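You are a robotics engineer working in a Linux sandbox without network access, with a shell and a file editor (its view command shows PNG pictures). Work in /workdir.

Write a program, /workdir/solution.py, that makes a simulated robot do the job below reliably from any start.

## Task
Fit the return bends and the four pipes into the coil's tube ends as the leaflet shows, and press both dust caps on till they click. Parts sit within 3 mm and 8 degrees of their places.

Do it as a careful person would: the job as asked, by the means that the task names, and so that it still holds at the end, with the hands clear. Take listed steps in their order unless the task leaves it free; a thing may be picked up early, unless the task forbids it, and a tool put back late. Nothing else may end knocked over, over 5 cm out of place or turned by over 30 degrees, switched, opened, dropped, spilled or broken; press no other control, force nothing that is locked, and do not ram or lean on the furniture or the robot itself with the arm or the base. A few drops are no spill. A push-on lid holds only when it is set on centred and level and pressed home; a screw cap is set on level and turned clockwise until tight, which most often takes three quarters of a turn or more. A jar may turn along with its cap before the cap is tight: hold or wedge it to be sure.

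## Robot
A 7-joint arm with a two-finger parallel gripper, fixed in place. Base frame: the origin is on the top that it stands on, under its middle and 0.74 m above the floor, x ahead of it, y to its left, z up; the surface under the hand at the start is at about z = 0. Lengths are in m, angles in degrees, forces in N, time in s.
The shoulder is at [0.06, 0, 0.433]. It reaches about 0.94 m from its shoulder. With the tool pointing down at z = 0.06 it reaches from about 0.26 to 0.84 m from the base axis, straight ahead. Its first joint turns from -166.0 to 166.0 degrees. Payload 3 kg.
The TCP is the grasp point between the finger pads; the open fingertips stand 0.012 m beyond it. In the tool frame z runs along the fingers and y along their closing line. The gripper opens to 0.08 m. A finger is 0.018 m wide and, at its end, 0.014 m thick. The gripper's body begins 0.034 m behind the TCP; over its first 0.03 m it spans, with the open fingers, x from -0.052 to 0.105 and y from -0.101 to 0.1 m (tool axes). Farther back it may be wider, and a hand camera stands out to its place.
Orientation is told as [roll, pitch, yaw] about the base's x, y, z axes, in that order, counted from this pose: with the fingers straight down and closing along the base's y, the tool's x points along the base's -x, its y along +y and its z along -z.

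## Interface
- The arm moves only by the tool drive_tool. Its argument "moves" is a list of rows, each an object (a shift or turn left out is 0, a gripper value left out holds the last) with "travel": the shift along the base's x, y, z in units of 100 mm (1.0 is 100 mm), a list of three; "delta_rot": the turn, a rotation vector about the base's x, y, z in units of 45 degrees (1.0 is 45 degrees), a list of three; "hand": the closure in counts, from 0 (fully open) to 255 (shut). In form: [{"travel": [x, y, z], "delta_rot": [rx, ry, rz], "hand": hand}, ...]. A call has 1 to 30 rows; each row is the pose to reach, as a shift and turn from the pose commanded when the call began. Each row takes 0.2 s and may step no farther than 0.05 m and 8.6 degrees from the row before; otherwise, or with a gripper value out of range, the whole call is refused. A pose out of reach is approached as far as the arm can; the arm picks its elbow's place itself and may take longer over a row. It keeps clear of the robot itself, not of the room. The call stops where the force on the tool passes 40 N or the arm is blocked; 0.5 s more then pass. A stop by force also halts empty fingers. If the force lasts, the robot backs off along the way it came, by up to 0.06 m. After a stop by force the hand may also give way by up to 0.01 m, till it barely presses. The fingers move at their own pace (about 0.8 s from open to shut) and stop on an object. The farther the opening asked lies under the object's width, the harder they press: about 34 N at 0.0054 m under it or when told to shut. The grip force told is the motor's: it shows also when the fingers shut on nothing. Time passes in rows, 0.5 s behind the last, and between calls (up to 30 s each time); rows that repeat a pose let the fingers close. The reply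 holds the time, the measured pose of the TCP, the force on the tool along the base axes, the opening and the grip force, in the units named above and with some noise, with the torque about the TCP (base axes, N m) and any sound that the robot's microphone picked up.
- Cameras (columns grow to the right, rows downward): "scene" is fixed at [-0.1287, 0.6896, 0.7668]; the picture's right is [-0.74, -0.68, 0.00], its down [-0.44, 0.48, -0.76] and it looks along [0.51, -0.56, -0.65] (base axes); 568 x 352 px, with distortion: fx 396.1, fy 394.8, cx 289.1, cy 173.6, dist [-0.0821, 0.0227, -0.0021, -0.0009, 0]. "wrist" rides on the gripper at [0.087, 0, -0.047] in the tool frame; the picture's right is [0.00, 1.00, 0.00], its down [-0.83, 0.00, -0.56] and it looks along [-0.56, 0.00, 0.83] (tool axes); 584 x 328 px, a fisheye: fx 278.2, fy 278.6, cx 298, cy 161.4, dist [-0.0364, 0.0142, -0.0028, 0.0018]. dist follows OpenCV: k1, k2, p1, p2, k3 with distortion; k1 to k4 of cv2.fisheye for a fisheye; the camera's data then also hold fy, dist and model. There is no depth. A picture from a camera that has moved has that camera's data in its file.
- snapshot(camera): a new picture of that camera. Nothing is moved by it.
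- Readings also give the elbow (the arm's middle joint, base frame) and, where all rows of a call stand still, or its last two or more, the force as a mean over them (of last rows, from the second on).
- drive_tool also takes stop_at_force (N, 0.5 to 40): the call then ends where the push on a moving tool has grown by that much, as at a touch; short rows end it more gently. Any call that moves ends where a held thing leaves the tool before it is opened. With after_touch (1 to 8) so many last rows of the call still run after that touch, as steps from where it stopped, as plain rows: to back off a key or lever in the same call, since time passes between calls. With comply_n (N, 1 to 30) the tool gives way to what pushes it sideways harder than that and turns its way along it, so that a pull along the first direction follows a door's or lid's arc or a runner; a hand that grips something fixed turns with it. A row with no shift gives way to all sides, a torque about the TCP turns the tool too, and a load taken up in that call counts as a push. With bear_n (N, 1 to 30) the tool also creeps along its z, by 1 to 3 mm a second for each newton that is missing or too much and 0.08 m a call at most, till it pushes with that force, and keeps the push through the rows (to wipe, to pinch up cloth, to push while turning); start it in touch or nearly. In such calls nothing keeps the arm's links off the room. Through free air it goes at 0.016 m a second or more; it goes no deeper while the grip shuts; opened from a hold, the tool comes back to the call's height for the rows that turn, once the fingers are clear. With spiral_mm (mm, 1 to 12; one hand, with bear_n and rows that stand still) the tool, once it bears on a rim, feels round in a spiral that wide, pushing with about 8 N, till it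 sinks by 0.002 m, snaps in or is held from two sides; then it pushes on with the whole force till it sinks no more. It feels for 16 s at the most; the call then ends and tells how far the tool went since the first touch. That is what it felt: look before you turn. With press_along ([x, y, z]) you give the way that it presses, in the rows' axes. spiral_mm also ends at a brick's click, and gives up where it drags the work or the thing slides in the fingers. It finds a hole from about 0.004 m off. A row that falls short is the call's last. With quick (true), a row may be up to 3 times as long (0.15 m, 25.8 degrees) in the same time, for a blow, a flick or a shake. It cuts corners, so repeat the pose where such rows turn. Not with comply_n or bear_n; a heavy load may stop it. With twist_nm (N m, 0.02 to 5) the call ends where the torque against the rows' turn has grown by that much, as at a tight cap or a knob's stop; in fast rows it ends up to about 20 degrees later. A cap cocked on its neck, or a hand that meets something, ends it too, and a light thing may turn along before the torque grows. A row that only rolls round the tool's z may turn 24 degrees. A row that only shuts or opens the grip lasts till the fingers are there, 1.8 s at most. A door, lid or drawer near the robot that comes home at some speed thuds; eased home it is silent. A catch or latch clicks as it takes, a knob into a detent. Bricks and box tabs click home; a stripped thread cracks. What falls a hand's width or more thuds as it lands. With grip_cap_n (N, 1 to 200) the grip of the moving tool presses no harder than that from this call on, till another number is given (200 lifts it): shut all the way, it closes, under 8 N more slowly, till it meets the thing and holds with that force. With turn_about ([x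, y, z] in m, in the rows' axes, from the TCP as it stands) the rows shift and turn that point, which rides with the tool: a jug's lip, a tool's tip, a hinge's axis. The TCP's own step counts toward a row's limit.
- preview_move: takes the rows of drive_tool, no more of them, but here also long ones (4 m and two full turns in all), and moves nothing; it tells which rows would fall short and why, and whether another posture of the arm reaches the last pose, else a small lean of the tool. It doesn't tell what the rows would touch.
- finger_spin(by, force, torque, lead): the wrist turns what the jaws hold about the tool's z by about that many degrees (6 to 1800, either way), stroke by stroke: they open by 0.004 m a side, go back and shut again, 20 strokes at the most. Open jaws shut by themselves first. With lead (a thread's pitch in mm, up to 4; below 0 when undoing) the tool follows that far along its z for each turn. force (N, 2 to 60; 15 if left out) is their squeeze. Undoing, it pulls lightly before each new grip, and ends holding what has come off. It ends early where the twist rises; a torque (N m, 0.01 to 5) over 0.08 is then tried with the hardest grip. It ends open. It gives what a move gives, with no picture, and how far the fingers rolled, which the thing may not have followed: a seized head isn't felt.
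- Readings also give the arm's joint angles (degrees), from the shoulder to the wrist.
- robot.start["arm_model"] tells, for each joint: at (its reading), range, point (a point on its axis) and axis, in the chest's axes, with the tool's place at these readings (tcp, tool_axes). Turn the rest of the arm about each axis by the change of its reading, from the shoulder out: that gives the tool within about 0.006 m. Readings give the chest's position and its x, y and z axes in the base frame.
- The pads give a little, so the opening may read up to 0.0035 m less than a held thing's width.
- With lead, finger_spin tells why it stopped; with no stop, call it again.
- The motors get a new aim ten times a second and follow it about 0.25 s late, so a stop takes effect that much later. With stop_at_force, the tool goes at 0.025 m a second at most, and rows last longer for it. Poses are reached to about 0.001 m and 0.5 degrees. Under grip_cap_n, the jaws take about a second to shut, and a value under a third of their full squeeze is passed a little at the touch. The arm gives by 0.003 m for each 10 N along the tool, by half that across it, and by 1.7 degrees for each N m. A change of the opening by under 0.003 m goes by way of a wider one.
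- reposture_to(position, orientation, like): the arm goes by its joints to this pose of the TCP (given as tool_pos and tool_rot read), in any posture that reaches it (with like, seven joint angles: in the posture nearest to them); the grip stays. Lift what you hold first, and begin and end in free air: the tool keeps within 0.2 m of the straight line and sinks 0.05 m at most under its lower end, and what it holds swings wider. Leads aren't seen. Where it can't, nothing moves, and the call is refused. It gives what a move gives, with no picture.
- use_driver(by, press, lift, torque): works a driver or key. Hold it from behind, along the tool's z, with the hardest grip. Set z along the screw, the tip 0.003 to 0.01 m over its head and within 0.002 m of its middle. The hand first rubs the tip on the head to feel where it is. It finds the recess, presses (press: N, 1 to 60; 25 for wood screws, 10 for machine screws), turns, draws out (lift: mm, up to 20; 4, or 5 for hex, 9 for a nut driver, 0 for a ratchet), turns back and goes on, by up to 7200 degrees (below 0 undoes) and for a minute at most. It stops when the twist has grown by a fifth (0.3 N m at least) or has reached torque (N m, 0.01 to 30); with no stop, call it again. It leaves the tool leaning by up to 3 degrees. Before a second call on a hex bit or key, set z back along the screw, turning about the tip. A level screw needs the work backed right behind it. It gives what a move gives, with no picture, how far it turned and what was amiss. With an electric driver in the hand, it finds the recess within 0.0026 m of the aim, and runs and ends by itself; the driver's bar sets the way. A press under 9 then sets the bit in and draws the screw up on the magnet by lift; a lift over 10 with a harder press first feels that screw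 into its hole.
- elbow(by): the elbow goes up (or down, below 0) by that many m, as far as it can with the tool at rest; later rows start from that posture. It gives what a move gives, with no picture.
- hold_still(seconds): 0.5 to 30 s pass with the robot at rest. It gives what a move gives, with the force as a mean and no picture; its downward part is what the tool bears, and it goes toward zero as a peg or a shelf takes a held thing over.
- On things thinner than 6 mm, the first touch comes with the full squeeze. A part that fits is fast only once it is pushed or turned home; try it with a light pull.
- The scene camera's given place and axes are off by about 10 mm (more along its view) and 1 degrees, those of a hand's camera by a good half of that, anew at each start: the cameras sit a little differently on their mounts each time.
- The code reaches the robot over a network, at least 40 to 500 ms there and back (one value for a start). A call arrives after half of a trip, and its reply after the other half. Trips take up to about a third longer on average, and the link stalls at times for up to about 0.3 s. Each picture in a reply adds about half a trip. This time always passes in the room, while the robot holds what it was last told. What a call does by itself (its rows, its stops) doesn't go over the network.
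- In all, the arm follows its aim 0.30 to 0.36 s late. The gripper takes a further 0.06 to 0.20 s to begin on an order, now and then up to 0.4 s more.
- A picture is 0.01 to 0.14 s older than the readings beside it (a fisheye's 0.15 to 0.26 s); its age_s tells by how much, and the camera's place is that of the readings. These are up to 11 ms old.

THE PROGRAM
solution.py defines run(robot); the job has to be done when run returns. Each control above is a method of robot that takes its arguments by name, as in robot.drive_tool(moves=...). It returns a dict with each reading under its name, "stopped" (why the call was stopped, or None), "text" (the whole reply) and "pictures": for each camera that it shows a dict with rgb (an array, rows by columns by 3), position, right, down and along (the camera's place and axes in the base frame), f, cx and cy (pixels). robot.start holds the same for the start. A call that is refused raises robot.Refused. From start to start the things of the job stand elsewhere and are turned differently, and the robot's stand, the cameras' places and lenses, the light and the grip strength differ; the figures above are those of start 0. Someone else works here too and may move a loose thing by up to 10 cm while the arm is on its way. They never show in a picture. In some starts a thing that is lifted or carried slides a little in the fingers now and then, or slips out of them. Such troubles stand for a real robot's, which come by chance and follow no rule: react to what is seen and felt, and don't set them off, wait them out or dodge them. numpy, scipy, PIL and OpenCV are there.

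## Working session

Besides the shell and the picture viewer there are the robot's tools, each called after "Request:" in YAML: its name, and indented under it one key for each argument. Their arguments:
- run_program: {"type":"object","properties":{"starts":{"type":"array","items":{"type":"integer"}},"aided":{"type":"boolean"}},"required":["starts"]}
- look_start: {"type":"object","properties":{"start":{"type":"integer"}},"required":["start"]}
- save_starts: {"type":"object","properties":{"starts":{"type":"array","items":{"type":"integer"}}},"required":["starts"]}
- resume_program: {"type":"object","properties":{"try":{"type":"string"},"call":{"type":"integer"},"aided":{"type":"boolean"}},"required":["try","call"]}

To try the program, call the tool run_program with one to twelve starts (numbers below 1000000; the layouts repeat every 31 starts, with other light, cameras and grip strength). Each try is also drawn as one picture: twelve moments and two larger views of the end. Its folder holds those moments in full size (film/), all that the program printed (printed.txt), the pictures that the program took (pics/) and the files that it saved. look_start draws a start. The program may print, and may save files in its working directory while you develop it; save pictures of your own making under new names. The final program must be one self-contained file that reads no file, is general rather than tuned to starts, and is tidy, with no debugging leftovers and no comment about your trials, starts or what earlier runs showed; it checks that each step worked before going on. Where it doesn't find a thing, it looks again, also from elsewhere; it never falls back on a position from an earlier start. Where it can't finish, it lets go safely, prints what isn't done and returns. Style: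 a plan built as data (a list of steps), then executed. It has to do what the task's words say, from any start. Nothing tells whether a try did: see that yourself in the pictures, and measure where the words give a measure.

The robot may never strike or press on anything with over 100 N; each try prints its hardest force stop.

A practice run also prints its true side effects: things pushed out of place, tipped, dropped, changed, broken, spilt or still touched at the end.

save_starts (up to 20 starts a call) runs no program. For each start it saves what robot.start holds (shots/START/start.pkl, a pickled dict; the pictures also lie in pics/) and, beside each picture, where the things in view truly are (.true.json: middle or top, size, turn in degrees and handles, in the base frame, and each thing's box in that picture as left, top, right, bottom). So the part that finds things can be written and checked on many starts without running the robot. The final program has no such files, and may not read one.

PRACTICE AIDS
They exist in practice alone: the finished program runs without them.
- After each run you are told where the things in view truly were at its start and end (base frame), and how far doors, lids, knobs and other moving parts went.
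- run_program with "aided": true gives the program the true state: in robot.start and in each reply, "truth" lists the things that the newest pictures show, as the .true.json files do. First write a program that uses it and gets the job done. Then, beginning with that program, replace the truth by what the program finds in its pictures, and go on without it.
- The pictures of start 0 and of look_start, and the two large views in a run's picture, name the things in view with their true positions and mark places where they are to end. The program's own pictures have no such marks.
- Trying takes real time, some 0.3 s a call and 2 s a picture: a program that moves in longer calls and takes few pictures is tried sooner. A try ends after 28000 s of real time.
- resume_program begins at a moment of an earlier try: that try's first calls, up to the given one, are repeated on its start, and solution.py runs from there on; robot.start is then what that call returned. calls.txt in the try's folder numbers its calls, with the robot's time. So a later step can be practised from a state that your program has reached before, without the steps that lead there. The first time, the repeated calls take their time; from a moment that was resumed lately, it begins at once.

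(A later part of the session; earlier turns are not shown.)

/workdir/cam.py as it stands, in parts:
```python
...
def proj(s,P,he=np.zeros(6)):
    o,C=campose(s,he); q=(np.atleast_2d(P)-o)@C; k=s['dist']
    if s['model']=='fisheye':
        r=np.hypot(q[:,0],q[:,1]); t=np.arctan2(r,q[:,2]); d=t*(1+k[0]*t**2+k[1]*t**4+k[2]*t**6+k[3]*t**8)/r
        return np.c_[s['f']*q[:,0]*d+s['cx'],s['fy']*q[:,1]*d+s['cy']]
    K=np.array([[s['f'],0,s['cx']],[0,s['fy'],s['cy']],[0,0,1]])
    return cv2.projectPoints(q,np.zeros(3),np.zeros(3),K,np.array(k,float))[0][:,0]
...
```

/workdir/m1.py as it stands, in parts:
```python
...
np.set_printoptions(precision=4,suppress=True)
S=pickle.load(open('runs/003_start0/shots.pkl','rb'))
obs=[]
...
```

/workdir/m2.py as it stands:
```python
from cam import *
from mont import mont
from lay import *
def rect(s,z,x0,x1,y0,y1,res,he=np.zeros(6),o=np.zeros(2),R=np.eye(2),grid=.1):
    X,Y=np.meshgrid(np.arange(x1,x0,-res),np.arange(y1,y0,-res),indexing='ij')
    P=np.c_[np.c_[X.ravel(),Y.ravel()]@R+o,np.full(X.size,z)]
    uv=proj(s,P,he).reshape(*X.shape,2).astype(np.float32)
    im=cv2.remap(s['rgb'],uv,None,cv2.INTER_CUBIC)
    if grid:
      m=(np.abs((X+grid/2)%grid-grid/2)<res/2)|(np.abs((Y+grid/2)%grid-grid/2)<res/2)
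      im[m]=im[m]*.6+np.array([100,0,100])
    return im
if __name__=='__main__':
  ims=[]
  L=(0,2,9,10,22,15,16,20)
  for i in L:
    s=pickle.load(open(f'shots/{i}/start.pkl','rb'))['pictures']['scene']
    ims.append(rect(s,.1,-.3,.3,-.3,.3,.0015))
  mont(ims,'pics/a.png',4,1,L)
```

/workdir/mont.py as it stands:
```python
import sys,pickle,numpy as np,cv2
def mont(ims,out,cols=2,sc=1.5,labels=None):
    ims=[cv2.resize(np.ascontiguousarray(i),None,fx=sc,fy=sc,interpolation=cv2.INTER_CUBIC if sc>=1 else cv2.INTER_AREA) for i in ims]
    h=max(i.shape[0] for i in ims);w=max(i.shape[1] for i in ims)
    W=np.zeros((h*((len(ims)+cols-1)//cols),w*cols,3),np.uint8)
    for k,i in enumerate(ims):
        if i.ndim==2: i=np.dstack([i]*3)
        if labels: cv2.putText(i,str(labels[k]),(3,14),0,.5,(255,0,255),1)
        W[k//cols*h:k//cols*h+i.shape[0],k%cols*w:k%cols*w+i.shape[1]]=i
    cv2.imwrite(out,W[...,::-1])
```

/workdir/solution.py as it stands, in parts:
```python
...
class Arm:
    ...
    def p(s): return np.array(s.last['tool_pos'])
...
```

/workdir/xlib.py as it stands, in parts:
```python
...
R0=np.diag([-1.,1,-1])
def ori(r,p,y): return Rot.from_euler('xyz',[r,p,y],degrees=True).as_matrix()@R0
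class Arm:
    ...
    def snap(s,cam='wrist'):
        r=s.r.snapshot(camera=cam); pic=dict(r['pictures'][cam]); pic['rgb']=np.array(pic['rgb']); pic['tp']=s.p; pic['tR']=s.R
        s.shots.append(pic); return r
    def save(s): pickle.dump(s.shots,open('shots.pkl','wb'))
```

View /workdir/pics/a.png

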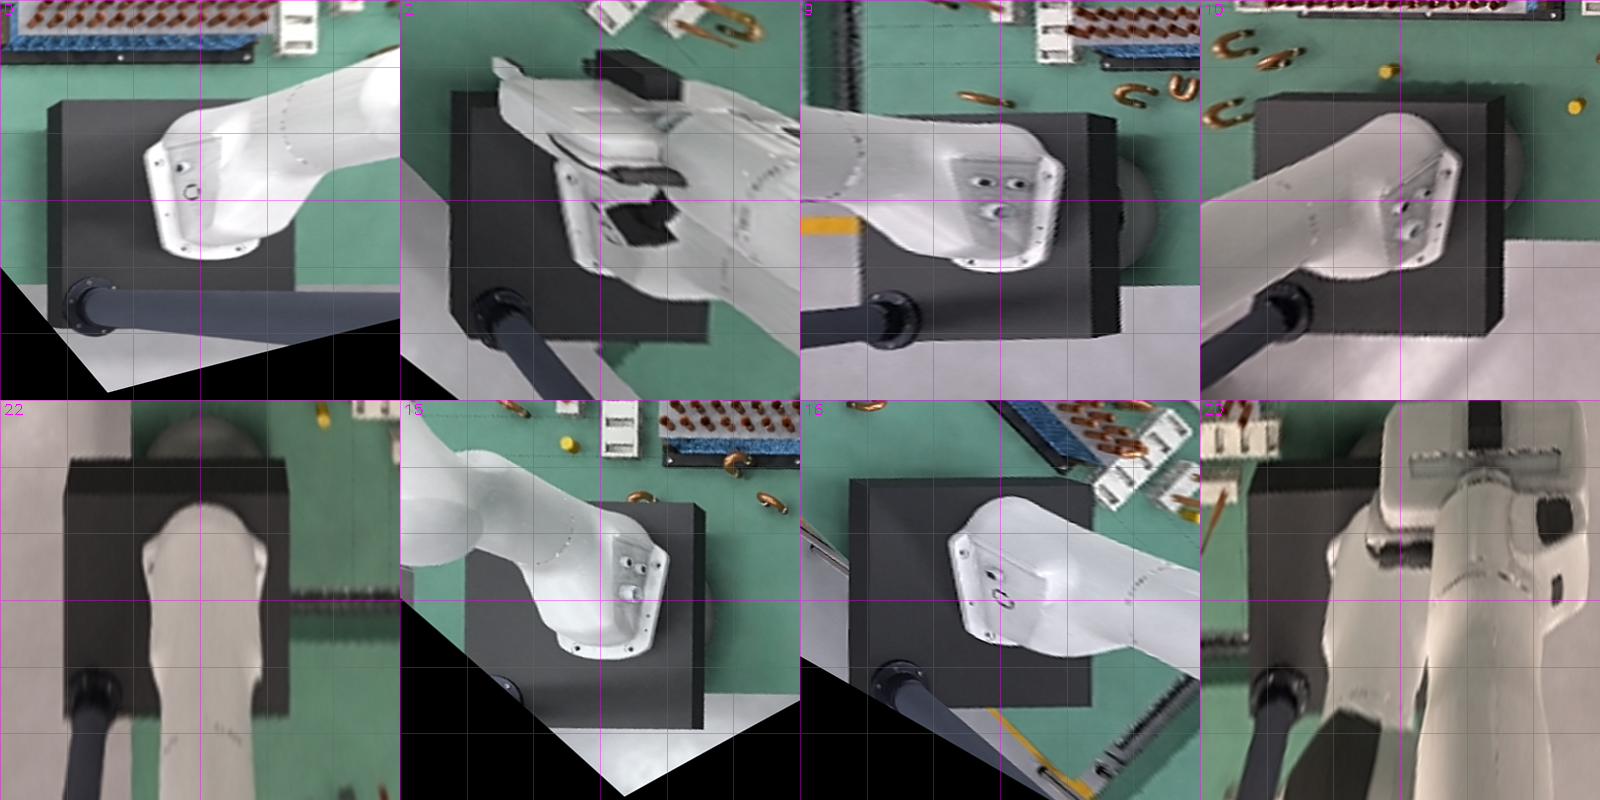

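```bash
cd /workdir; mkdir -p src
cat > src/a_geom.py <<'E'
"""Pipes a coil: ten return bends, four pipes and two dust caps, in the leaflet's order."""
from dataclasses import dataclass, field

import cv2
import numpy as np
from scipy import ndimage
from scipy.optimize import least_squares
from scipy.spatial.transform import Rotation

# ---------------------------------------------------------------- poses

X, Y, Z = np.eye(3)
DOWN = np.diag([-1.0, 1.0, -1.0])


def unit(v):
    return v / (np.linalg.norm(v, axis=-1, keepdims=True) + 1e-12)


def turn(axis, degrees):
    return Rotation.from_rotvec(np.multiply.outer(np.radians(degrees), axis)).as_matrix()


def pose(position=(0, 0, 0), axes=np.eye(3)):
    """A 4x4 pose, or a stack of them."""
    position, axes = np.asarray(position, float), np.asarray(axes, float)
    T = np.zeros(np.broadcast_shapes(position.shape[:-1], axes.shape[:-2]) + (4, 4))
    T[..., :3, :3], T[..., :3, 3], T[..., 3, 3] = axes, position, 1
    return T


def inv(T):
    return np.linalg.inv(T)


def apply(T, points):
    points = np.asarray(points, float)
    if points.ndim == 1:
        return T[..., :3, :3] @ points + T[..., :3, 3]
    return points @ np.swapaxes(T[..., :3, :3], -1, -2) + T[..., None, :3, 3]


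def shifted(T, shift):
    return pose(shift) @ T


def nudged(T, change):
    """T moved in its own axes by a shift and a rotation vector."""
    return T @ pose(change[..., :3], Rotation.from_rotvec(change[..., 3:]).as_matrix())


def rotvec(A, B):
    """The turn from pose A to pose B about the base axes, in degrees."""
    return Rotation.from_matrix(B[..., :3, :3] @ np.swapaxes(A[..., :3, :3], -1, -2)).as_rotvec(degrees=True)


def apart(A, B):
    return np.linalg.norm(A[..., :3, 3] - B[..., :3, 3], axis=-1), np.linalg.norm(rotvec(A, B), axis=-1)


def between(A, B, shares):
    shares = np.asarray(shares, float)[:, None]
    spin = Rotation.from_rotvec(shares * rotvec(A, B), degrees=True).as_matrix()
    return pose(A[:3, 3] + shares * (B[:3, 3] - A[:3, 3]), spin @ A[:3, :3])


def angle(a, b):
    return np.degrees(np.arccos(np.clip(np.sum(unit(a) * unit(b), -1), -1, 1)))


def heading(v):
    return np.degrees(np.arctan2(v[..., 1], v[..., 0]))


def grid(*axes):
    return np.stack(np.meshgrid(*axes, indexing="ij"), -1).reshape(-1, len(axes))

E
cat > v0.py <<'E'
exec(open('src/a_geom.py').read())
import pickle
np.set_printoptions(precision=4,suppress=True,linewidth=200)
def ring(radius, z, corners=24):
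    a = np.arange(corners) * 2 * np.pi / corners
    return np.c_[radius * np.cos(a), radius * np.sin(a), np.full(corners, z)]
def lathe(profile):
    return [np.r_[ring(*a), ring(*b)] for a, b in zip(profile, profile[1:]) if a[1] != b[1]]
def sample(image, uv):
    flat = uv.reshape(-1, 2).astype(np.float32)
    padded = np.resize(flat, (len(flat) // 1000 + 1, 1000, 2))
    out = cv2.remap(image, padded, None, cv2.INTER_LINEAR, borderValue=0)
    return out.reshape((-1,) + image.shape[2:])[:len(flat)].reshape(uv.shape[:-1] + image.shape[2:])
class View:
    def __init__(s,p,mount):
        s.p=p; s.tool=pose(p['tp'],p['tR']); s.mount=mount; s.rgb=p['rgb']
        f=p['rgb'].astype(np.float32); s.warm=f@np.float32([1,-.25,-.75]); s.ratio=s.warm/(f.sum(2)+30)
        s.valid=np.zeros(f.shape[:2],np.float32); cv2.circle(s.valid,(int(p['cx']),int(p['cy'])),290,1,-1); s.valid[:3]=0; s.valid[225:,:200]=0;s.valid[225:,390:]=0; s.valid[-12:]=0
    def project(s,P,mount=None):
        q=apply(inv(s.tool@(s.mount if mount is None else mount)),P); k=s.p['dist']
        r=np.hypot(q[...,0],q[...,1])+1e-12; t=np.arctan2(r,q[...,2]); d=t*(1+k[0]*t**2+k[1]*t**4+k[2]*t**6+k[3]*t**8)/r
        return np.stack([s.p['f']*q[...,0]*d+s.p['cx'],s.p['fy']*q[...,1]*d+s.p['cy']],-1)
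def paint(view,pieces,Ts):
    m=np.zeros(view.valid.shape,np.uint8)
    for T in Ts:
        for uv in view.project(apply(T,np.array(pieces))):
            if np.abs(uv).max()<1000: cv2.fillConvexPoly(m,cv2.convexHull(np.int32(uv*16)),1,shift=4)
    return m.astype(np.float32)
def outline(view,pieces,T):
    pts,nrm,hulls=[],[],[]
    for piece,uv in zip(pieces,view.project(apply(T,np.array(pieces)))):
        i=cv2.convexHull(uv.astype(np.float32),returnPoints=False)[:,0]; j=np.roll(i,-1)
        e=uv[j]-uv[i]; L=np.linalg.norm(e,axis=1); n=unit(np.c_[e[:,1],-e[:,0]]); c=np.r_[0,np.cumsum(L)]
        t=np.arange(0,c[-1],2.); k=np.searchsorted(c,t,'right')-1; w=((t-c[k])/L[k])[:,None]
        pts.append(piece[i[k]]*(1-w)+piece[j[k]]*w); nrm.append(n[k]); hulls.append((n,np.sum(n*uv[i],1)))
    pts,nrm=np.concatenate(pts),np.concatenate(nrm); uv=view.project(apply(T,pts)); ok=np.ones(len(uv),bool)
    for n,d in hulls: ok&=((uv+.15*nrm)@n.T-d).max(1)>0
    return pts[ok],uv[ok],nrm[ok]
def edges(view,pieces,T,mask,reach):
    P,uv,n=outline(view,pieces,T)
    ok=(sample(view.valid,uv+3*n)>.99)&(sample(view.valid,uv-3*n)>.99)&(sample(mask,uv+3.5*n)<.01)
    P,uv,n=P[ok],uv[ok],n[ok]
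    if not len(P): return P,uv,n
    t=np.arange(-reach-2.5,reach+2.6,.5); line=uv[:,None]+t[:,None]*n[:,None]
    w=sample(view.warm,line); r=sample(view.ratio,line)
    fall=w[:,3:-7]+w[:,4:-6]-w[:,6:-4]-w[:,7:-3]
    gate=(r[:,:-10]>.07)&(r[:,10:]<.08)
    k=np.clip(np.argmax(fall*gate,1),1,fall.shape[1]-2); i=np.arange(len(k))
    a,b,c=fall[i,k-1],fall[i,k],fall[i,k+1]
    ok=gate[i,k]&(b>=a)&(b>=c)&(b>15)
    off=t[5:-5][k]+.25*(a-c)/np.minimum(a-2*b+c,-1e-6)
    return P[ok],(uv+off[:,None]*n)[ok],n[ok]
MOUNT=pose([.087,0,-.047],np.array([[0,1,0],[-.827,0,-.5622],[-.5622,0,.827]]).T)
E
cat > m3.py <<'E'
from v0 import *
from mont import mont
import time
S=pickle.load(open('runs/004_start0/shots.pkl','rb'))[:14]
V=[View(s,MOUNT) for s in S]
def model(g):
    pcs=lathe([(g[0],g[3]),(g[0],g[2]),(g[1],-.0003),(g[1],0)])
    return pcs,[pose([(r-.5)*g[5],(k-5.5)*g[4]-(r-.5)*g[4]/2,0]) for r in (0,1) for k in range(12)]
g=np.array([.007,.0082,-.003,-.018,.03175,.0275]); C=pose([.3,.05,.069]); M=MOUNT.copy()
M=nudged(M,np.array([.0014,.0055,.0033,-.0086,.003,-.0073]))
for it,reach in enumerate((10,6,4,3,2,2,2)):
    t0=time.time();pcs,Ts=model(g); O=[]
    for v in V:
        v.mount=M; mask=paint(v,pcs,[C@T for T in Ts]); o=[]
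        for k,T in enumerate(Ts):
            P,uv,n=edges(v,pcs,C@T,mask,reach); o.append(np.c_[P,uv,n,np.full(len(P),k)])
        O.append(np.concatenate(o))
    def res(x,split=False):
        g2=g+x[12:18]*(it>1); _,T2=model(g2); T2=np.array(T2)[:,:3,3]; out=[]
        for v,o in zip(V,O):
            z=np.interp(o[:,2],[g[3],g[2],0],[g2[3],g2[2],0]); sc=np.interp(o[:,2],[g[2],0],[g2[0]/g[0],g2[1]/g[1]])
            P=np.c_[o[:,:2]*sc[:,None],z]+T2[o[:,7].astype(int)]
            out.append(np.sum((v.project(apply(nudged(C,x[:6]),P),nudged(M,x[6:12]))-o[:,3:5])*o[:,5:7],1)+x[18])
        return out if split else np.concatenate(out)
    r=least_squares(res,np.zeros(19),loss='cauchy',f_scale=reach/4,x_scale=np.r_[np.full(18,1e-3),1],max_nfev=10)
    rs=res(r.x,True)
    C=nudged(C,r.x[:6]);M=nudged(M,r.x[6:12]);g=g+r.x[12:18]*(it>1)
    print(len(r.fun),np.median(abs(r.fun)).round(3),'g',g*1000,'C',C[:3,3],rotvec(np.eye(4),C),'M',M[:3,3],rotvec(MOUNT,M),r.x[18].round(2),round(time.time()-t0,1))
for o,e in zip(O,rs):
    k=abs(e)<1; print(np.linalg.lstsq(o[k,5:7],e[k],rcond=None)[0].round(2),end=' ')
pickle.dump((M,C),open('cal0.pkl','wb'))
from m2 import rect
ims=[]
S3=pickle.load(open('runs/003_start0/shots.pkl','rb'))
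def top(v,z,x0,x1,y0,y1,res):
    Xg,Yg=np.meshgrid(np.arange(x1,x0,-res),np.arange(y1,y0,-res),indexing='ij')
    im=sample(v.rgb,v.project(np.stack([Xg+C[0,3],Yg+C[1,3],Xg*0+z],-1))).copy()
    m=(np.abs((Xg+.005)%.01-.005)<res/2)&(np.abs((Yg+.005)%.01-.005)<res*1.5); im[m]=(255,0,255); return im
E
python3 m3.py
```

```text
13032 0.736 g [  7.     8.2   -3.   -18.    31.75  27.5 ] C [0.2999 0.0501 0.0745] [ 0.0173 -0.7979  0.065 ] M [ 0.0798  0.0005 -0.0502] [-0.2821 -0.3489 -0.4987] -0.11 0.8
13150 0.7 g [  7.     8.2   -3.   -18.    31.75  27.5 ] C [0.2999 0.0501 0.0744] [ 0.0169 -0.905   0.0585] M [ 0.0798  0.0005 -0.0502] [-0.3033 -0.3571 -0.5008] 0.05 0.7
13026 0.324 g [  6.4348   8.7863  -3.8594 -17.0279  31.7382  27.4489] C [0.3    0.0501 0.0735] [-0.0193 -0.2279  0.0525] M [ 0.0797  0.0005 -0.0502] [-0.294  -0.3294 -0.4992] -0.11 0.7
13959 0.283 g [  6.1541   8.6947  -4.4846 -17.4062  31.7396  27.4603] C [0.3    0.0501 0.0735] [-0.0223 -0.1642  0.0527] M [ 0.0797  0.0005 -0.0502] [-0.2935 -0.3465 -0.499 ] 0.01 0.6
13848 0.273 g [  6.1498   8.6966  -4.8763 -17.4419  31.7398  27.4621] C [0.3    0.0501 0.0736] [-0.0209 -0.1564  0.0545] M [ 0.0797  0.0005 -0.0502] [-0.2918 -0.3425 -0.4992] 0.02 0.5
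13805 0.274 g [  6.148    8.7005  -5.1869 -17.4467  31.7397  27.4615] C [0.3    0.0501 0.0736] [-0.0209 -0.149   0.054 ] M [ 0.0797  0.0005 -0.0502] [-0.2913 -0.3417 -0.4985] 0.02 0.5
13784 0.271 g [  6.1444   8.7029  -5.2632 -17.4615  31.74    27.4631] C [0.3    0.0501 0.0736] [-0.0215 -0.1423  0.0543] M [ 0.0797  0.0005 -0.0502] [-0.2918 -0.3424 -0.498 ] 0.01 0.5
[ 0.07 -0.02] [-0.12 -0.01] [0.09 0.11] [ 0.04 -0.05] [-0.14 -0.1 ] [-0.04  0.1 ] [-0.08  0.14] [-0.14  0.05] [-0.04 -0.05] [ 0.06 -0.1 ] [ 0.07 -0.07] [ 0.18 -0.22] [-0.18 -0.03] [0.19 0.07] 
```

```bash
cd /workdir; cat > m4.py <<'E'
from v0 import *
from mont import mont
M,C=pickle.load(open('cal0.pkl','rb'))
V4=[View(s,M) for s in pickle.load(open('runs/004_start0/shots.pkl','rb'))[:14]]
S3=pickle.load(open('runs/003_start0/shots.pkl','rb')); V3={i:View(s,M) for i,s in enumerate(S3) if s['model']=='fisheye'}
def profile(V,Ts,zs,rs):
    zs=np.array(zs)*1e-3; rs=np.array(rs)*1e-3
    for reach in (3,2,2,2):
        pcs=lathe(list(zip(rs,zs))); O=[]
        for v in V:
            mask=paint(v,pcs,Ts)
            for T in Ts: O.append((v,T)+edges(v,pcs,T,mask,reach))
        def res(x):
            out=[]
            for v,T,P,uv,n in O:
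                if len(P): out.append(np.sum((v.project(apply(T,x[-3:]+np.c_[P[:,:2]+unit(P[:,:2])*np.interp(P[:,2],zs,x[:-3])[:,None],P[:,2]]))-uv)*n,1))
            return np.concatenate(out+[x*300])
        r=least_squares(res,np.zeros(len(zs)+3),loss='cauchy',f_scale=.5,x_scale=1e-3,max_nfev=5); rs=rs+r.x[:-3]
    print(np.median(abs(r.fun)).round(3),r.x[-3:],[(round(z*1000,1),round(q*1000,1)) for z,q in zip(zs.tolist(),rs.tolist())])
Ts=[C@pose([(r-.5)*.0275,(k-5.5)*.03175-(r-.5)*.03175/2,0]) for r in (0,1) for k in range(12)]
profile(V4,Ts,[-17.5,-15,-13,-11,-8,-5,-3,-1.5,0],[6.1,6.1,6.5,6.8,6.8,6.8,7,8,8.7])
def side(v,c,u,w=.025,z1=.09,res=.0002):
    A,Zg=np.meshgrid(np.arange(-w,w,res),np.arange(z1,-.005,-res))
    if u is None:
        d=unit(np.array(c)-(v.tool@M)[:2,3]); u=[d[1],-d[0]]
    im=sample(v.rgb,v.project(np.stack([c[0]+A*u[0],c[1]+A*u[1],Zg],-1))).copy()
    m=(np.abs((A+.0025)%.005-.0025)<res*1.2)&(np.abs((Zg+.0025)%.005-.0025)<res*1.2); im[m]=(255,0,255)
    for z in range(0,int(z1*100)): cv2.putText(im,str(z*10),(2,int((z1-z/100)/res)),0,.4,(255,255,0))
    return im
u=[np.cos(np.radians(19)),np.sin(np.radians(19))]
ims=[side(V3[14],(.4,.43),None),side(V3[14],(.35,.43),None),side(V3[18],(.272,.425),u),side(V3[9],(.41,.259),None),side(V3[23],(.41,.259),None)]
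mont(ims,'pics/a.png',5,1.2)
def top(v,z,x0,x1,y0,y1,res=.0005):
    Xg,Yg=np.meshgrid(np.arange(x1,x0,-res),np.arange(y1,y0,-res),indexing='ij')
    im=sample(v.rgb,v.project(np.stack([Xg+.3,Yg+.05,Xg*0+z],-1))).copy()
    m=(np.abs((Xg+.005)%.01-.005)<res*.6)&(np.abs((Yg+.005)%.01-.005)<res*1.5); im[m]=(255,0,255)
    for x in np.arange(x0+.02,x1,.02): cv2.putText(im,str(round(x*100)),(2,int((x1-x)/res)+4),0,.4,(255,255,0))
    for y in np.arange(y0+.02,y1,.02): cv2.putText(im,str(round(y*100)),(int((y1-y)/res)-8,12),0,.4,(255,255,0))
    return im
mont([top(V3[10],.056,-.1,.14,.1,.26),top(V4[10],.008,-.1,.14,.1,.26),top(V3[23],.012,-.1,.14,.25,.41),top(V3[12],.018,-.1,.14,.27,.43),top(V3[6],.012,-.1,.14,-.41,-.25)],'pics/b.png',5,1.15)
a=cv2.imread('pics/a.png');b=cv2.imread('pics/b.png');mont([a[...,::-1],b[...,::-1]],'pics/a.png',1,1)
E
python3 m4.py
```

```text
0.262 [ 0.     -0.     -0.0001] [(-17.5, 6.1), (-15.0, 6.0), (-13.0, 6.3), (-11.0, 6.4), (-8.0, 6.4), (-5.0, 6.5), (-3.0, 6.8), (-1.5, 8.2), (0.0, 8.7)]
```

View /workdir/pics/a.png

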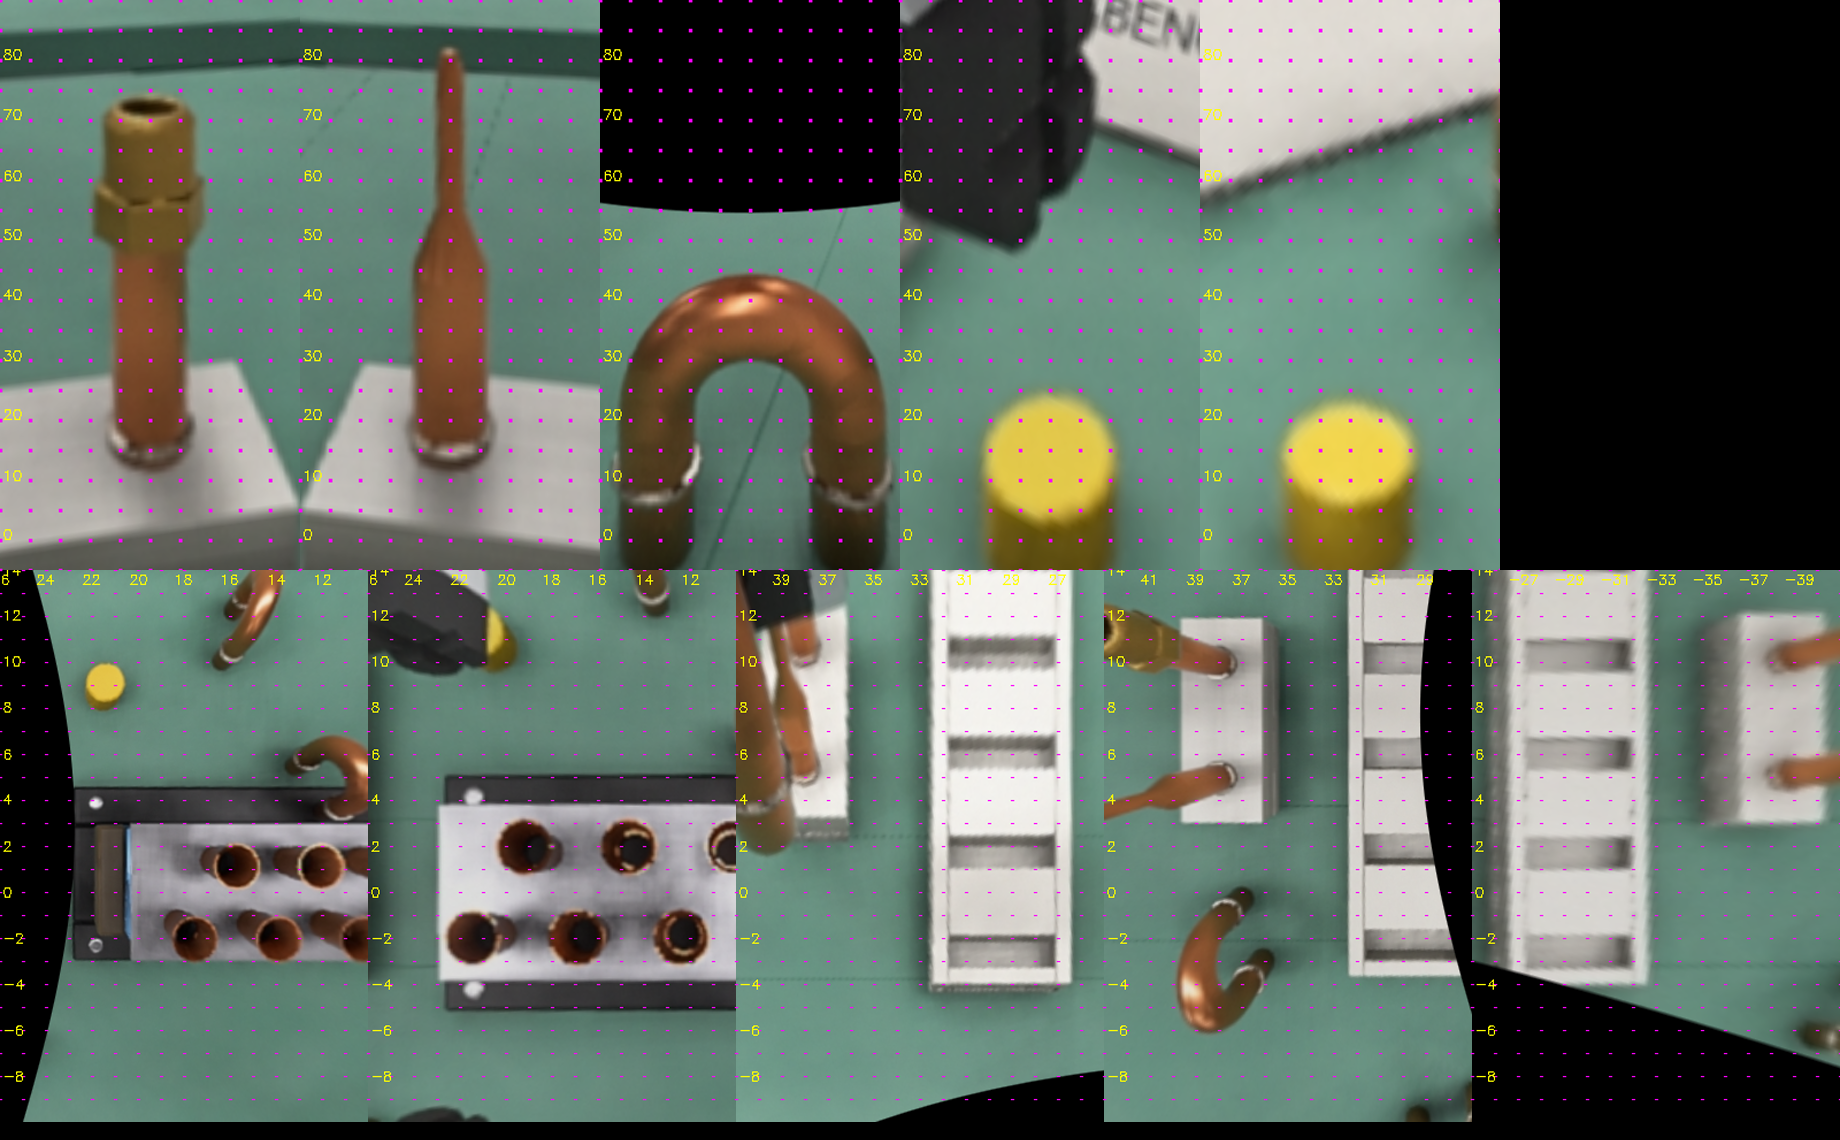

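```bash
cd /workdir
cat > xlib2.py <<'E'
class A2(Arm):
    def __init__(s,robot):
        super().__init__(robot); s.cp=s.p; s.cR=s.R
    def mv(s,p=None,R=None,hand=None,step=.04,hold=0,tag='',**kw):
        R=s.cR if R is None else R; p=s.cp if p is None else np.array(p,float)
        d=p-s.cp; w=Rot.from_matrix(R@s.cR.T).as_rotvec(degrees=True)
        n=int(max(np.linalg.norm(d)/step,np.linalg.norm(w)/8))+1
        rows=[dict(travel=list(d*10*min(1,(k+1)/n)),delta_rot=list(w/45*min(1,(k+1)/n))) for k in range(n+hold)]
        if hand is not None:
            for r in rows: r['hand']=hand
        L=s.last=s.r.drive_tool(moves=rows,**kw)
        s.cp,s.cR=(s.p,s.R) if L['stopped'] or 'bear_n' in kw else (p,R)
        extra={k:v for k,v in L.items() if k not in('stopped', 'text', 'time_s', 'tool_pos', 'tool_rot', 'contact_force', 'torque', 'finger_gap', 'grasp_force', 'joint angles', 'elbow', "joints allow a turn about the tool's z of", 'chest position', 'chest axes', 'truth', 'pictures','mean force')}
        if tag or L['stopped'] or extra: print(tag,(p*1000).round(1),(s.p*1000).round(1),L['tool_rot'],'F',np.round(L.get('mean force',L['contact_force']),1),L['torque'],L['finger_gap'],L['stopped'] or '',extra or '')
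        return L
    def rep(s,p,R):
        yaw=Rot.from_matrix(R@R0.T).as_euler('xyz',degrees=True); b=np.degrees(np.arctan2(p[1],p[0]-.06))
        s.last=s.r.reposture_to(position=list(p),orientation=list(yaw),like=[b,10,0,150,0,20,float(np.clip(b-yaw[2],-200,110))])
        if s.last['stopped']: print(s.last['stopped'])
        s.cp,s.cR=np.array(p,float),R
    def near(s,p):
        r=s.snap()
        print('   truth',[(t['name'],t['centre'],t['yaw'],t['tilt'],t['foot_top_z']) for t in r['truth'] if np.linalg.norm(np.array(t['centre'][:2])-p[:2])<.015])
def tube(r,k): return np.array([.3+(r-.5)*.0275,.05+(k-5.5)*.03175-(r-.5)*.03175/2])
E
cat xlib.py xlib2.py > solution.py; cat >> solution.py <<'E'
def run(robot):
    a=A2(robot)
    def pick(p,yaw,h=130):
        a.mv([*a.cp[:2],.17]); a.rep([*p[:2],.17],ori(0,0,yaw)); a.mv(p,hand=h,step=.02,hold=1,tag='pick'); a.mv(hand=255,tag='shut'); a.snap(); a.mv(np.add(p,[0,0,.004]),hold=2,tag='pull'); a.mv([*p[:2],.17]); a.near(p)
    def put(xy,yaw,z0,deps,h=170):
        a.rep([*xy,.17],ori(0,0,yaw)); a.mv([*xy,z0+.004],step=.02,hold=1,tag='over'); a.near(xy)
        for d in deps:
            r=a.mv([*xy,z0-d/1000],step=.002,hold=2,tag='d%d'%d)
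            if r['stopped'] or abs(r['contact_force'][2])>24: break
        a.near(xy); z=a.p[2]
        a.mv([*xy,z+.002],step=.002,hold=2,tag='pull'); a.mv([*xy,z],step=.002,hold=1,tag='back')
        a.mv(hand=h,tag='open'); a.mv([*xy,z+.03],step=.01); a.near(xy)
    pick([.457,.044,.035],36); put((tube(0,5)+tube(1,5))/2,-30,.0736+.035,range(1,22,2))
    pick([.469,-.036,.035],42); put((tube(0,6)+tube(1,6))/2+[0,.002],-30,.0736+.035,range(1,22,2))
    pick([.418,-.113,.028],104,50); put((tube(1,1)+tube(1,2))/2,0,.0736+.028,range(1,22,2),80)
    pick([.4,.43,.055],90); put(tube(1,11),90,.0736+.049,range(1,22,2))
    pick([.35,.43,.055],90); put(tube(0,11),45,.0736+.049,range(1,22,2))
    pick([.41,.259,.015],30,100); put(tube(1,11),90,.0736+.057+.015,range(1,28,2),140)
    a.save()
E
```

```text
(no output)
```

Request:
run_program:
  starts: [0]
  aided: true

```text
start 0: the program crashed; ended at 12 s after 9 calls; force stops 0; side effects: rb bend6 is still touched; picture: runs/005_start0/film.png
truly, at the start (base frame, m): thin inlet pipe middle [0.35, 0.43, 0.044], turned -90.0 degrees; outlet pipe middle [0.4, 0.43, 0.039], turned -90.0 degrees; thin inlet pipe middle [0.35, -0.33, 0.044], turned -90.0 degrees; outlet pipe middle [0.4, -0.33, 0.039], turned -90.0 degrees; return bend middle [0.445, 0.182, 0.022], turned 167.0 degrees; return bend middle [0.248, -0.372, 0.022], turned -41.0 degrees; return bend middle [0.272, 0.425, 0.022], turned 19.0 degrees; return bend middle [0.418, -0.113, 0.022], turned 14.0 degrees; return bend middle [0.186, 0.33, 0.022], turned -67.0 degrees; return bend middle [0.34, -0.427, 0.022], turned 51.0 degrees; return bend middle [0.457, 0.044, 0.022], turned 36.0 degrees; return bend middle [0.469, -0.036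, 0.022], turned -138.0 degrees; return bend middle [0.355, 0.139, 0.027], turned 21.0 degrees; return bend middle [0.404, -0.442, 0.022], turned -96.0 degrees; dust cap middle [0.41, 0.259, 0.008], turned -19.0 degrees; circuit chart middle [0.607, 0.324, 0.133], turned -92.0 degrees
truly, at the end (base frame, m): thin inlet pipe middle [0.35, 0.43, 0.044], turned -90.0 degrees; outlet pipe middle [0.4, 0.43, 0.039], turned -90.0 degrees; thin inlet pipe middle [0.35, -0.33, 0.044], turned -90.0 degrees; outlet pipe middle [0.4, -0.33, 0.039], turned -90.0 degrees; return bend middle [0.445, 0.182, 0.022], turned 167.0 degrees; return bend middle [0.248, -0.372, 0.022], turned -41.0 degrees; return bend middle [0.272, 0.425, 0.022], turned 19.0 degrees; return bend middle [0.418, -0.113, 0.022], turned 14.0 degrees; return bend middle [0.186, 0.33, 0.022], turned -67.0 degrees; return bend middle [0.34, -0.427, 0.022], turned 51.0 degrees; return bend middle [0.458, 0.043, 0.156], turned 36.0 degrees; return bend middle [0.469, -0.036, 0.022], turned -138.0 degrees; return bend middle [0.355, 0.139, 0.027], turned 21.0 degrees; return bend middle [0.404, -0.442, 0.022], turned -96.0 degrees; dust cap middle [0.41, 0.259, 0.008], turned -19.0 degrees; leaflet middle [0.61, -0.194, 0.133], turned -91.0 degrees
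pick [457.  44.  35.] [456.9  44.7  35.1] [0.2, 0.0, 35.8] F [ 0.2  0.  -0.1] [0.02, -0.04, -0.01] 0.0388  
shut [457.  44.  35.] [456.8  44.7  35.1] [0.3, 0.0, 35.8] F [-0.   0.   0.2] [0.02, -0.01, 0.02] 0.0122  
pull [457.  44.  39.] [457.4  44.3  39. ] [0.2, 0.0, 35.8] F [-0.2 -0.  -0.2] [-0.01, 0.03, -0.02] 0.0122  
   truth [('return bend', [0.458, 0.043, 0.157], 36.0, 2, [0.134, 0.179])]
Traceback (most recent call last):
  File "solution.py", line 64, in run
    pick([.457,.044,.035],36); put((tube(0,5)+tube(1,5))/2,-30,.0736+.035,range(1,22,2))
                               ~~~^^^^^^^^^^^^^^^^^^^^^^^^^^^^^^^^^^^^^^^^^^^^^^^^^^^^^^
  File "solution.py", line 57, in put
    a.rep([*xy,.17],ori(0,0,yaw)); a.mv([*xy,z0+.004],step=.02,hold=1,tag='over'); a.near(xy)
    ~~~~~^^^^^^^^^^^^^^^^^^^^^^^^
  File "solution.py", line 45, in rep
    s.last=s.r.reposture_to(position=list(p),orientation=list(yaw),like=[b,10,0,150,0,20,float(np.clip(b-yaw[2],-200,110))])
           ~~~~~~~~~~~~~~~~^^^^^^^^^^^^^^^^^^^^^^^^^^^^^^^^^^^^^^^^^^^^^^^^^^^^^^^^^^^^^^^^^^^^^^^^^^^^^^^^^^^^^^^^^^^^^^^^^
Refused: it found no way there; nothing moved
```

```bash
cd /workdir; d=$(ls -d runs/* | tail -1); echo $d; cut -c1-260 $d/printed.txt | tr -s ' ' | tr -d ',' | head -n -14
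```

```text
runs/005_start0
pick [457. 44. 35.] [456.9 44.7 35.1] [0.2 0.0 35.8] F [ 0.2 0. -0.1] [0.02 -0.04 -0.01] 0.0388 
shut [457. 44. 35.] [456.8 44.7 35.1] [0.3 0.0 35.8] F [-0. 0. 0.2] [0.02 -0.01 0.02] 0.0122 
pull [457. 44. 39.] [457.4 44.3 39. ] [0.2 0.0 35.8] F [-0.2 -0. -0.2] [-0.01 0.03 -0.02] 0.0122 
 truth [('return bend' [0.458 0.043 0.157] 36.0 2 [0.134 0.179])]
Traceback (most recent call last):
 File "solution.py" line 64 in run
```

```bash
cd /workdir; cat > src/c_kin.py <<'E'

# ---------------------------------------------------------------- the arm's geometry

SHOULDER = np.array([0.06, 0.0, 0.433])
UPPER_ARM, FOREARM, ELBOW_CRANK, WRIST_CRANK, WRIST_TO_TCP = 0.316, 0.384, 0.0825, 0.088, 0.207
# Links as (a, d, alpha); a link's angle is SIGN * the joint's reading + ZERO.
LINKS = [(0, 0, 0), (0, 0, -90), (0, UPPER_ARM, 90), (ELBOW_CRANK, 0, 90),
         (-ELBOW_CRANK, FOREARM, -90), (0, 0, 90), (WRIST_CRANK, 0, 90)]
SIGN = np.array([1, 1, 1, -1, 1, -1, 1])
ZERO = np.array([0, 0, 0, 0, 0, 180, 180])
LOW, HIGH = np.array([(-164, 164), (-99, 99), (-164, 164), (6, 174), (-164, 164), (-33, 179), (-209, 119)], float).T
# Balls that fill the forearm, the wrist and the hand: (link, x, y, z, radius).
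BALLS = np.array(
    [(3, 0, 0, z, 0.06) for z in (-0.05, 0.05)] + [(3, -0.0825, 0.08, 0, 0.06)]
    + [(4, 0, 0, -0.23, 0.06), (4, 0, 0.05, -0.17, 0.045), (4, 0, 0.075, -0.12, 0.035),
       (4, 0, 0.085, -0.07, 0.035), (4, 0, 0.08, 0, 0.05), (4, 0, 0.035, 0, 0.05)]
    + [(5, 0, 0, 0, 0.05), (5, 0.045, 0, 0, 0.05), (5, 0.088, 0.038, 0, 0.047)]
    + [(6, 0, 0, z, 0.046) for z in (0, 0.035, 0.075)] + [(6, 0, -0.062, 0.085, 0.028), (6, 0, 0.07, 0.095, 0.02)]
    + [(6, 0, y, z, 0.025) for y in np.linspace(-0.08, 0.08, 7) for z in (0.125, 0.153)]
    + [(6, 0.09, 0, 0.148, 0.022), (6, 0.06, 0, 0.13, 0.014), (6, -0.038, 0, 0.14, 0.022)])
PEDESTAL = ((-0.2, -0.14, 0), (0.152, 0.212, 0.1))
# The robot's foot, trunk and camera pole: (one end, other end, radius).
TRUNK = [((0.06, 0, 0.11), (0.06, 0, 0.16), 0.078), ((0.06, 0, 0.16), (0.06, 0, 0.433), 0.062),
         ((0.0, 0, 0.13), (-0.02, 0, 0.13), 0.085), ((-0.16, 0.16, 0), (-0.16, 0.16, 1.5), 0.045)]


def link_poses(q):
    T, poses = pose(SHOULDER), []
    for k, (a, d, alpha) in enumerate(LINKS):
        T = T @ (pose(a * X, turn(X, alpha)) @ pose(d * Z)) @ pose(axes=turn(Z, SIGN[k] * q[:, k] + ZERO[k]))
        poses.append(T)
    return poses


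def tool_pose(q):
    return link_poses(np.atleast_2d(q))[-1] @ pose(WRIST_TO_TCP * Z)


def postures(T, last_joint):
    """The four joint sets (NaN where there is none) that reach T, for each angle of the last joint."""
    a, d3, d5 = ELBOW_CRANK, UPPER_ARM, FOREARM
    t7 = np.radians(last_joint + ZERO[6])[:, None]
    x6 = T[..., :3, 0] * np.cos(t7) - T[..., :3, 1] * np.sin(t7)
    y6 = np.broadcast_to(-T[..., :3, 2], x6.shape)
    z6 = np.cross(x6, y6)
    reach = T[..., :3, 3] + WRIST_TO_TCP * y6 - WRIST_CRANK * x6 - SHOULDER
    along, across = d3 * d5 - a * a, a * (d3 + d5)
    rx, ry = (reach * x6).sum(1), (reach * y6).sum(1)
    with np.errstate(invalid="ignore"):
        cosine = ((reach ** 2).sum(1) - 2 * a * a - d3 ** 2 - d5 ** 2) / (2 * np.hypot(along, across))
        t4 = -np.arctan2(across, along) - np.arccos(cosine)
        c4, s4 = np.cos(t4)[:, None], np.sin(t4)[:, None]
        vx, vy = a * c4 + d3 * s4 - a, d5 - a * s4 + d3 * c4
        spread = np.arccos(vy[:, 0] / np.hypot(rx, ry))
    found = []
    for t6 in (np.arctan2(rx, ry) + spread, np.arctan2(rx, ry) - spread):
        y4 = x6 * np.sin(t6)[:, None] + y6 * np.cos(t6)[:, None]
        x4 = (reach - vy * y4) / vx
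        z4 = np.cross(x4, y4)
        t5 = np.arctan2((z6 * x4).sum(1), (z6 * z4).sum(1))
        x3, z3 = x4 * c4 - y4 * s4, x4 * s4 + y4 * c4
        t1, t2 = np.arctan2(z3[:, 1], z3[:, 0]), np.arccos(np.clip(z3[:, 2], -1, 1))
        t3 = np.arctan2(-z4[:, 2], -x3[:, 2])
        found += [np.c_[t1, t2, t3, t4, t5, t6, t7], np.c_[t1 + np.pi, -t2, t3 + np.pi, t4, t5, t6, t7]]
    middle = (LOW + HIGH) / 2
    return ((np.degrees(np.stack(found, 1)) - ZERO) * SIGN - middle + 180) % 360 - 180 + middle


def box_distance(points, low, high):
    outside = np.maximum(np.subtract(low, points), points - np.asarray(high))
    return np.linalg.norm(np.maximum(outside, 0), axis=-1) + np.minimum(outside.max(-1), 0)


def rod_distance(points, a, b):
    way, offset = np.subtract(b, a), points - np.asarray(a)
    share = np.clip((offset * way).sum(-1) / (way * way).sum(-1), 0, 1)
    return np.linalg.norm(offset - share[..., None] * way, axis=-1)


def arm_balls(q):
    """Where the balls are in the postures q, and their least distance from the rest of the robot."""
    links = link_poses(q)
    balls = np.concatenate([apply(links[k], BALLS[BALLS[:, 0] == k, 1:4]) for k in range(3, 7)], 1)
    gaps = [box_distance(balls, *PEDESTAL)] + [rod_distance(balls, a, b) - r for a, b, r in TRUNK]
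    for link, a, b, r, first in [(1, (0, 0, -0.07), (0, 0, 0.07), 0.062, 4), (0, (0, 0, -0.13), (0, -0.06, 0), 0.062, 4),
                                 (1, (0, 0, 0.06), (0, -0.15, 0), 0.062, 5), (2, (0, 0, -0.2), (0, 0, -0.06), 0.06, 5),
                                 (4, (0, 0, -0.3), (0, 0, -0.22), 0.06, 6), (4, (0, 0.05, -0.18), (0, 0.085, -0.08), 0.032, 6)]:
        gap = rod_distance(balls, apply(links[link], a)[:, None], apply(links[link], b)[:, None]) - r
        gaps.append(np.where(BALLS[:, 0] >= first, gap, 1))
    return balls, (np.min(gaps, 0) - BALLS[:, 4]).min(1)


def joint_room(q):
    return np.minimum(q - LOW, HIGH - q).min(-1)

E
cat > m5.py <<'E'
from v0 import *
exec(open('src/c_kin.py').read())
import re
for d in('003','004'):
  for l in open(f'runs/{d}_start0/printed.txt'):
    if l[:3] in('go ','rep'):
        L=[eval(x) for x in re.findall(r'\[[^\]]*,[^\]]*\]',l)]
        q=np.array([L[-1]]); T=pose(L[0],Rotation.from_euler('xyz',L[1],degrees=True).as_matrix()@DOWN)
        Q=postures(T,q[:,6])[0]; e=abs(Q-q).max(1)
        if d=='004' or arm_balls(q)[1]<.05: print(q[0],(tool_pose(q)[0]-T)[:3,3]*1000//.1/10,apart(tool_pose(q)[0],T)[1].round(2),np.nanmin(e).round(1),arm_balls(q)[1])
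import cam
from mont import mont
S=pickle.load(open('runs/003_start0/shots.pkl','rb'))
M,C=pickle.load(open('cal0.pkl','rb'))
def wire(im,f,lo,hi,T=np.eye(4)):
    P=grid(*zip(lo,hi)); uv=f(apply(T,P))
    for i in range(8):
        for b in(1,2,4):
            if not i&b: cv2.line(im,tuple(uv[i].astype(int)),tuple(uv[i|b].astype(int)),(255,0,255))
ims=[]
for i,x0 in((25,215),(26,195)):
    s=S[i]; im=cv2.resize(s['rgb'][90:220,x0:x0+180],None,fx=4,fy=4,interpolation=2); T=pose(s['tp'],s['tR'])
    if i==25:
        T6=pose(S[26]['tp'],S[26]['tR']); off=np.array([(1388-934)/1.6,(1405-1126)/1.6])-cam.proj(S[26],apply(T6,[0,0,0.]))[0]; print(off)
    f=lambda P:(cam.proj(s,apply(T,P))+off-[x0,90]+.5)*4
    wire(im,f,(-.02,-.1,-.1),(.02,.1,-.034)); wire(im,f,(-.052,-.015,-.075),(-.03,.015,-.04)); wire(im,f,(-.012,-.012,-.024),(.012,.012,0),MOUNT)
    wire(im,f,(-.022,-.006,-.009),(.022,.006,.035))
    ims.append(im)
v=View(S[22],M);Yg,Zg=np.meshgrid(np.arange(-.045,.045,.0002),np.arange(.03,-.045,-.0002))
im=sample(v.rgb,v.project(apply(v.tool,np.stack([Yg*0+.009,Yg,Zg],-1)))).copy(); im[(abs((Yg+.0025)%.005-.0025)<.00024)&(abs((Zg+.0025)%.005-.0025)<.00024)]=(255,0,255); im[(abs(Zg)<.0001)|(abs(Yg)<.0001)]=255
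cv2.imwrite('pics/a.png',np.hstack(ims+[np.pad(im,((0,520-len(im)),(0,0),(0,0)))])[...,::-1])
E
python3 m5.py
```

```text
[-61.4 -51.9 135.  129.4  77.2  34.8  -6.4] [ 0.5 -1.  -0.3] 0.15 0.1 [0.0472]
[-52.  -42.8 122.7 135.1  65.9  39.    0.1] [-0.6  0.2 -0.2] 0.05 0.1 [0.0135]
[ 18.1 -40.4  53.3 142.6  34.1  68.2   4.6] [0.  0.  0.5] 0.03 0.1 [-0.023]
[ 36.5 -29.6  37.9 143.8  20.3  61.9 -73.9] [ 0.4  0.1 -0.1] 0.05 0.1 [0.0497]
[ 17.8 -17.3  -2.5 159.6  -1.1  37.6  16.3] [-0.4 -0.3 -0.2] 0.04 0.1 [0.0951]
[ -60.7   21.5   85.8  157.9  131.4  -29.2 -110.7] [-0.3 -0.1  0.1] 0.09 0.1 [0.0424]
[ 50.3   2.7 -17.8 171.8   9.7   5.6  22.9] [0.7 0.3 0.3] 0.14 0.4 [0.0728]
[-80.1 -50.9 100.4 169.5  91.9  49.8 -66.6] [-0.5 -0.4 -0.3] 0.09 0.2 [0.0597]
[ 16.7   3.6  -7.6 161.2   6.5  35.2   3.3] [-0.4 -0.4 -0.3] 0.13 0.1 [0.0937]
[ 11.7   1.1  -6.1 166.9  55.8  31.9 -45.3] [-0.1  0.3  0. ] 0.1 1.1 [0.0917]
[ 20.4   2.3  -4.5 164.6 -37.6  35.8  48.6] [-0.2 -0.4 -0.3] 0.08 1.4 [0.0941]
[-89.1 -28.6  99.3 171.3  83.3  28.6  -0.9] [-0.2  0.1 -0.2] 0.11 0.2 [0.0498]
[ 97.1  30.3 -51.  172.3 101.    1.3  16.8] [-0.1 -0.4  0.1] 0.11 0.4 [0.0386]
[ 45.9   1.9  -9.3 173.2   1.8   4.7 -55.1] [ 0.2 -0.2  0.1] 0.08 1.2 [0.0721]
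[-27.1  16.9  26.1 170.8 -61.7  -8.3 -30.9] [0.6 0.  0.2] 0.08 0.4 [0.015]
[ 83.7  14.  -34.5 157.  -16.3  31.4 -26. ] [-0.4 -0.1  0. ] 0.1 0.2 [0.0914]
[  59.3    3.   -13.2  170.9    6.7    6.3 -100.3] [ 0.4 -0.3  0.2] 0.07 1.1 [0.0734]
[  24.1    6.2   11.5  158.6   18.9   33.3 -161.6] [-0.2  0.   0. ] 0.07 0.6 [0.0926]
[ 36.   14.3   0.  165.9  29.6   0.    6.3] [-0.3  0.  -0.1] 0.06 0.1 [0.0682]
[ 35.9  14.3   0.1 165.9  29.6   0.    6.3] [-0.4  0.1 -0.1] 0.02 0.1 [0.0682]
[ 35.9  14.3   0.1 165.9  29.6   0.    6.3] [-0.4  0.1 -0.1] 0.02 0.1 [0.0682]
[ 35.9  14.3   0.1 165.9  29.6   0.    6.3] [-0.4  0.1 -0.1] 0.02 0.1 [0.0682]
[ 1.6694 -1.5862]
```

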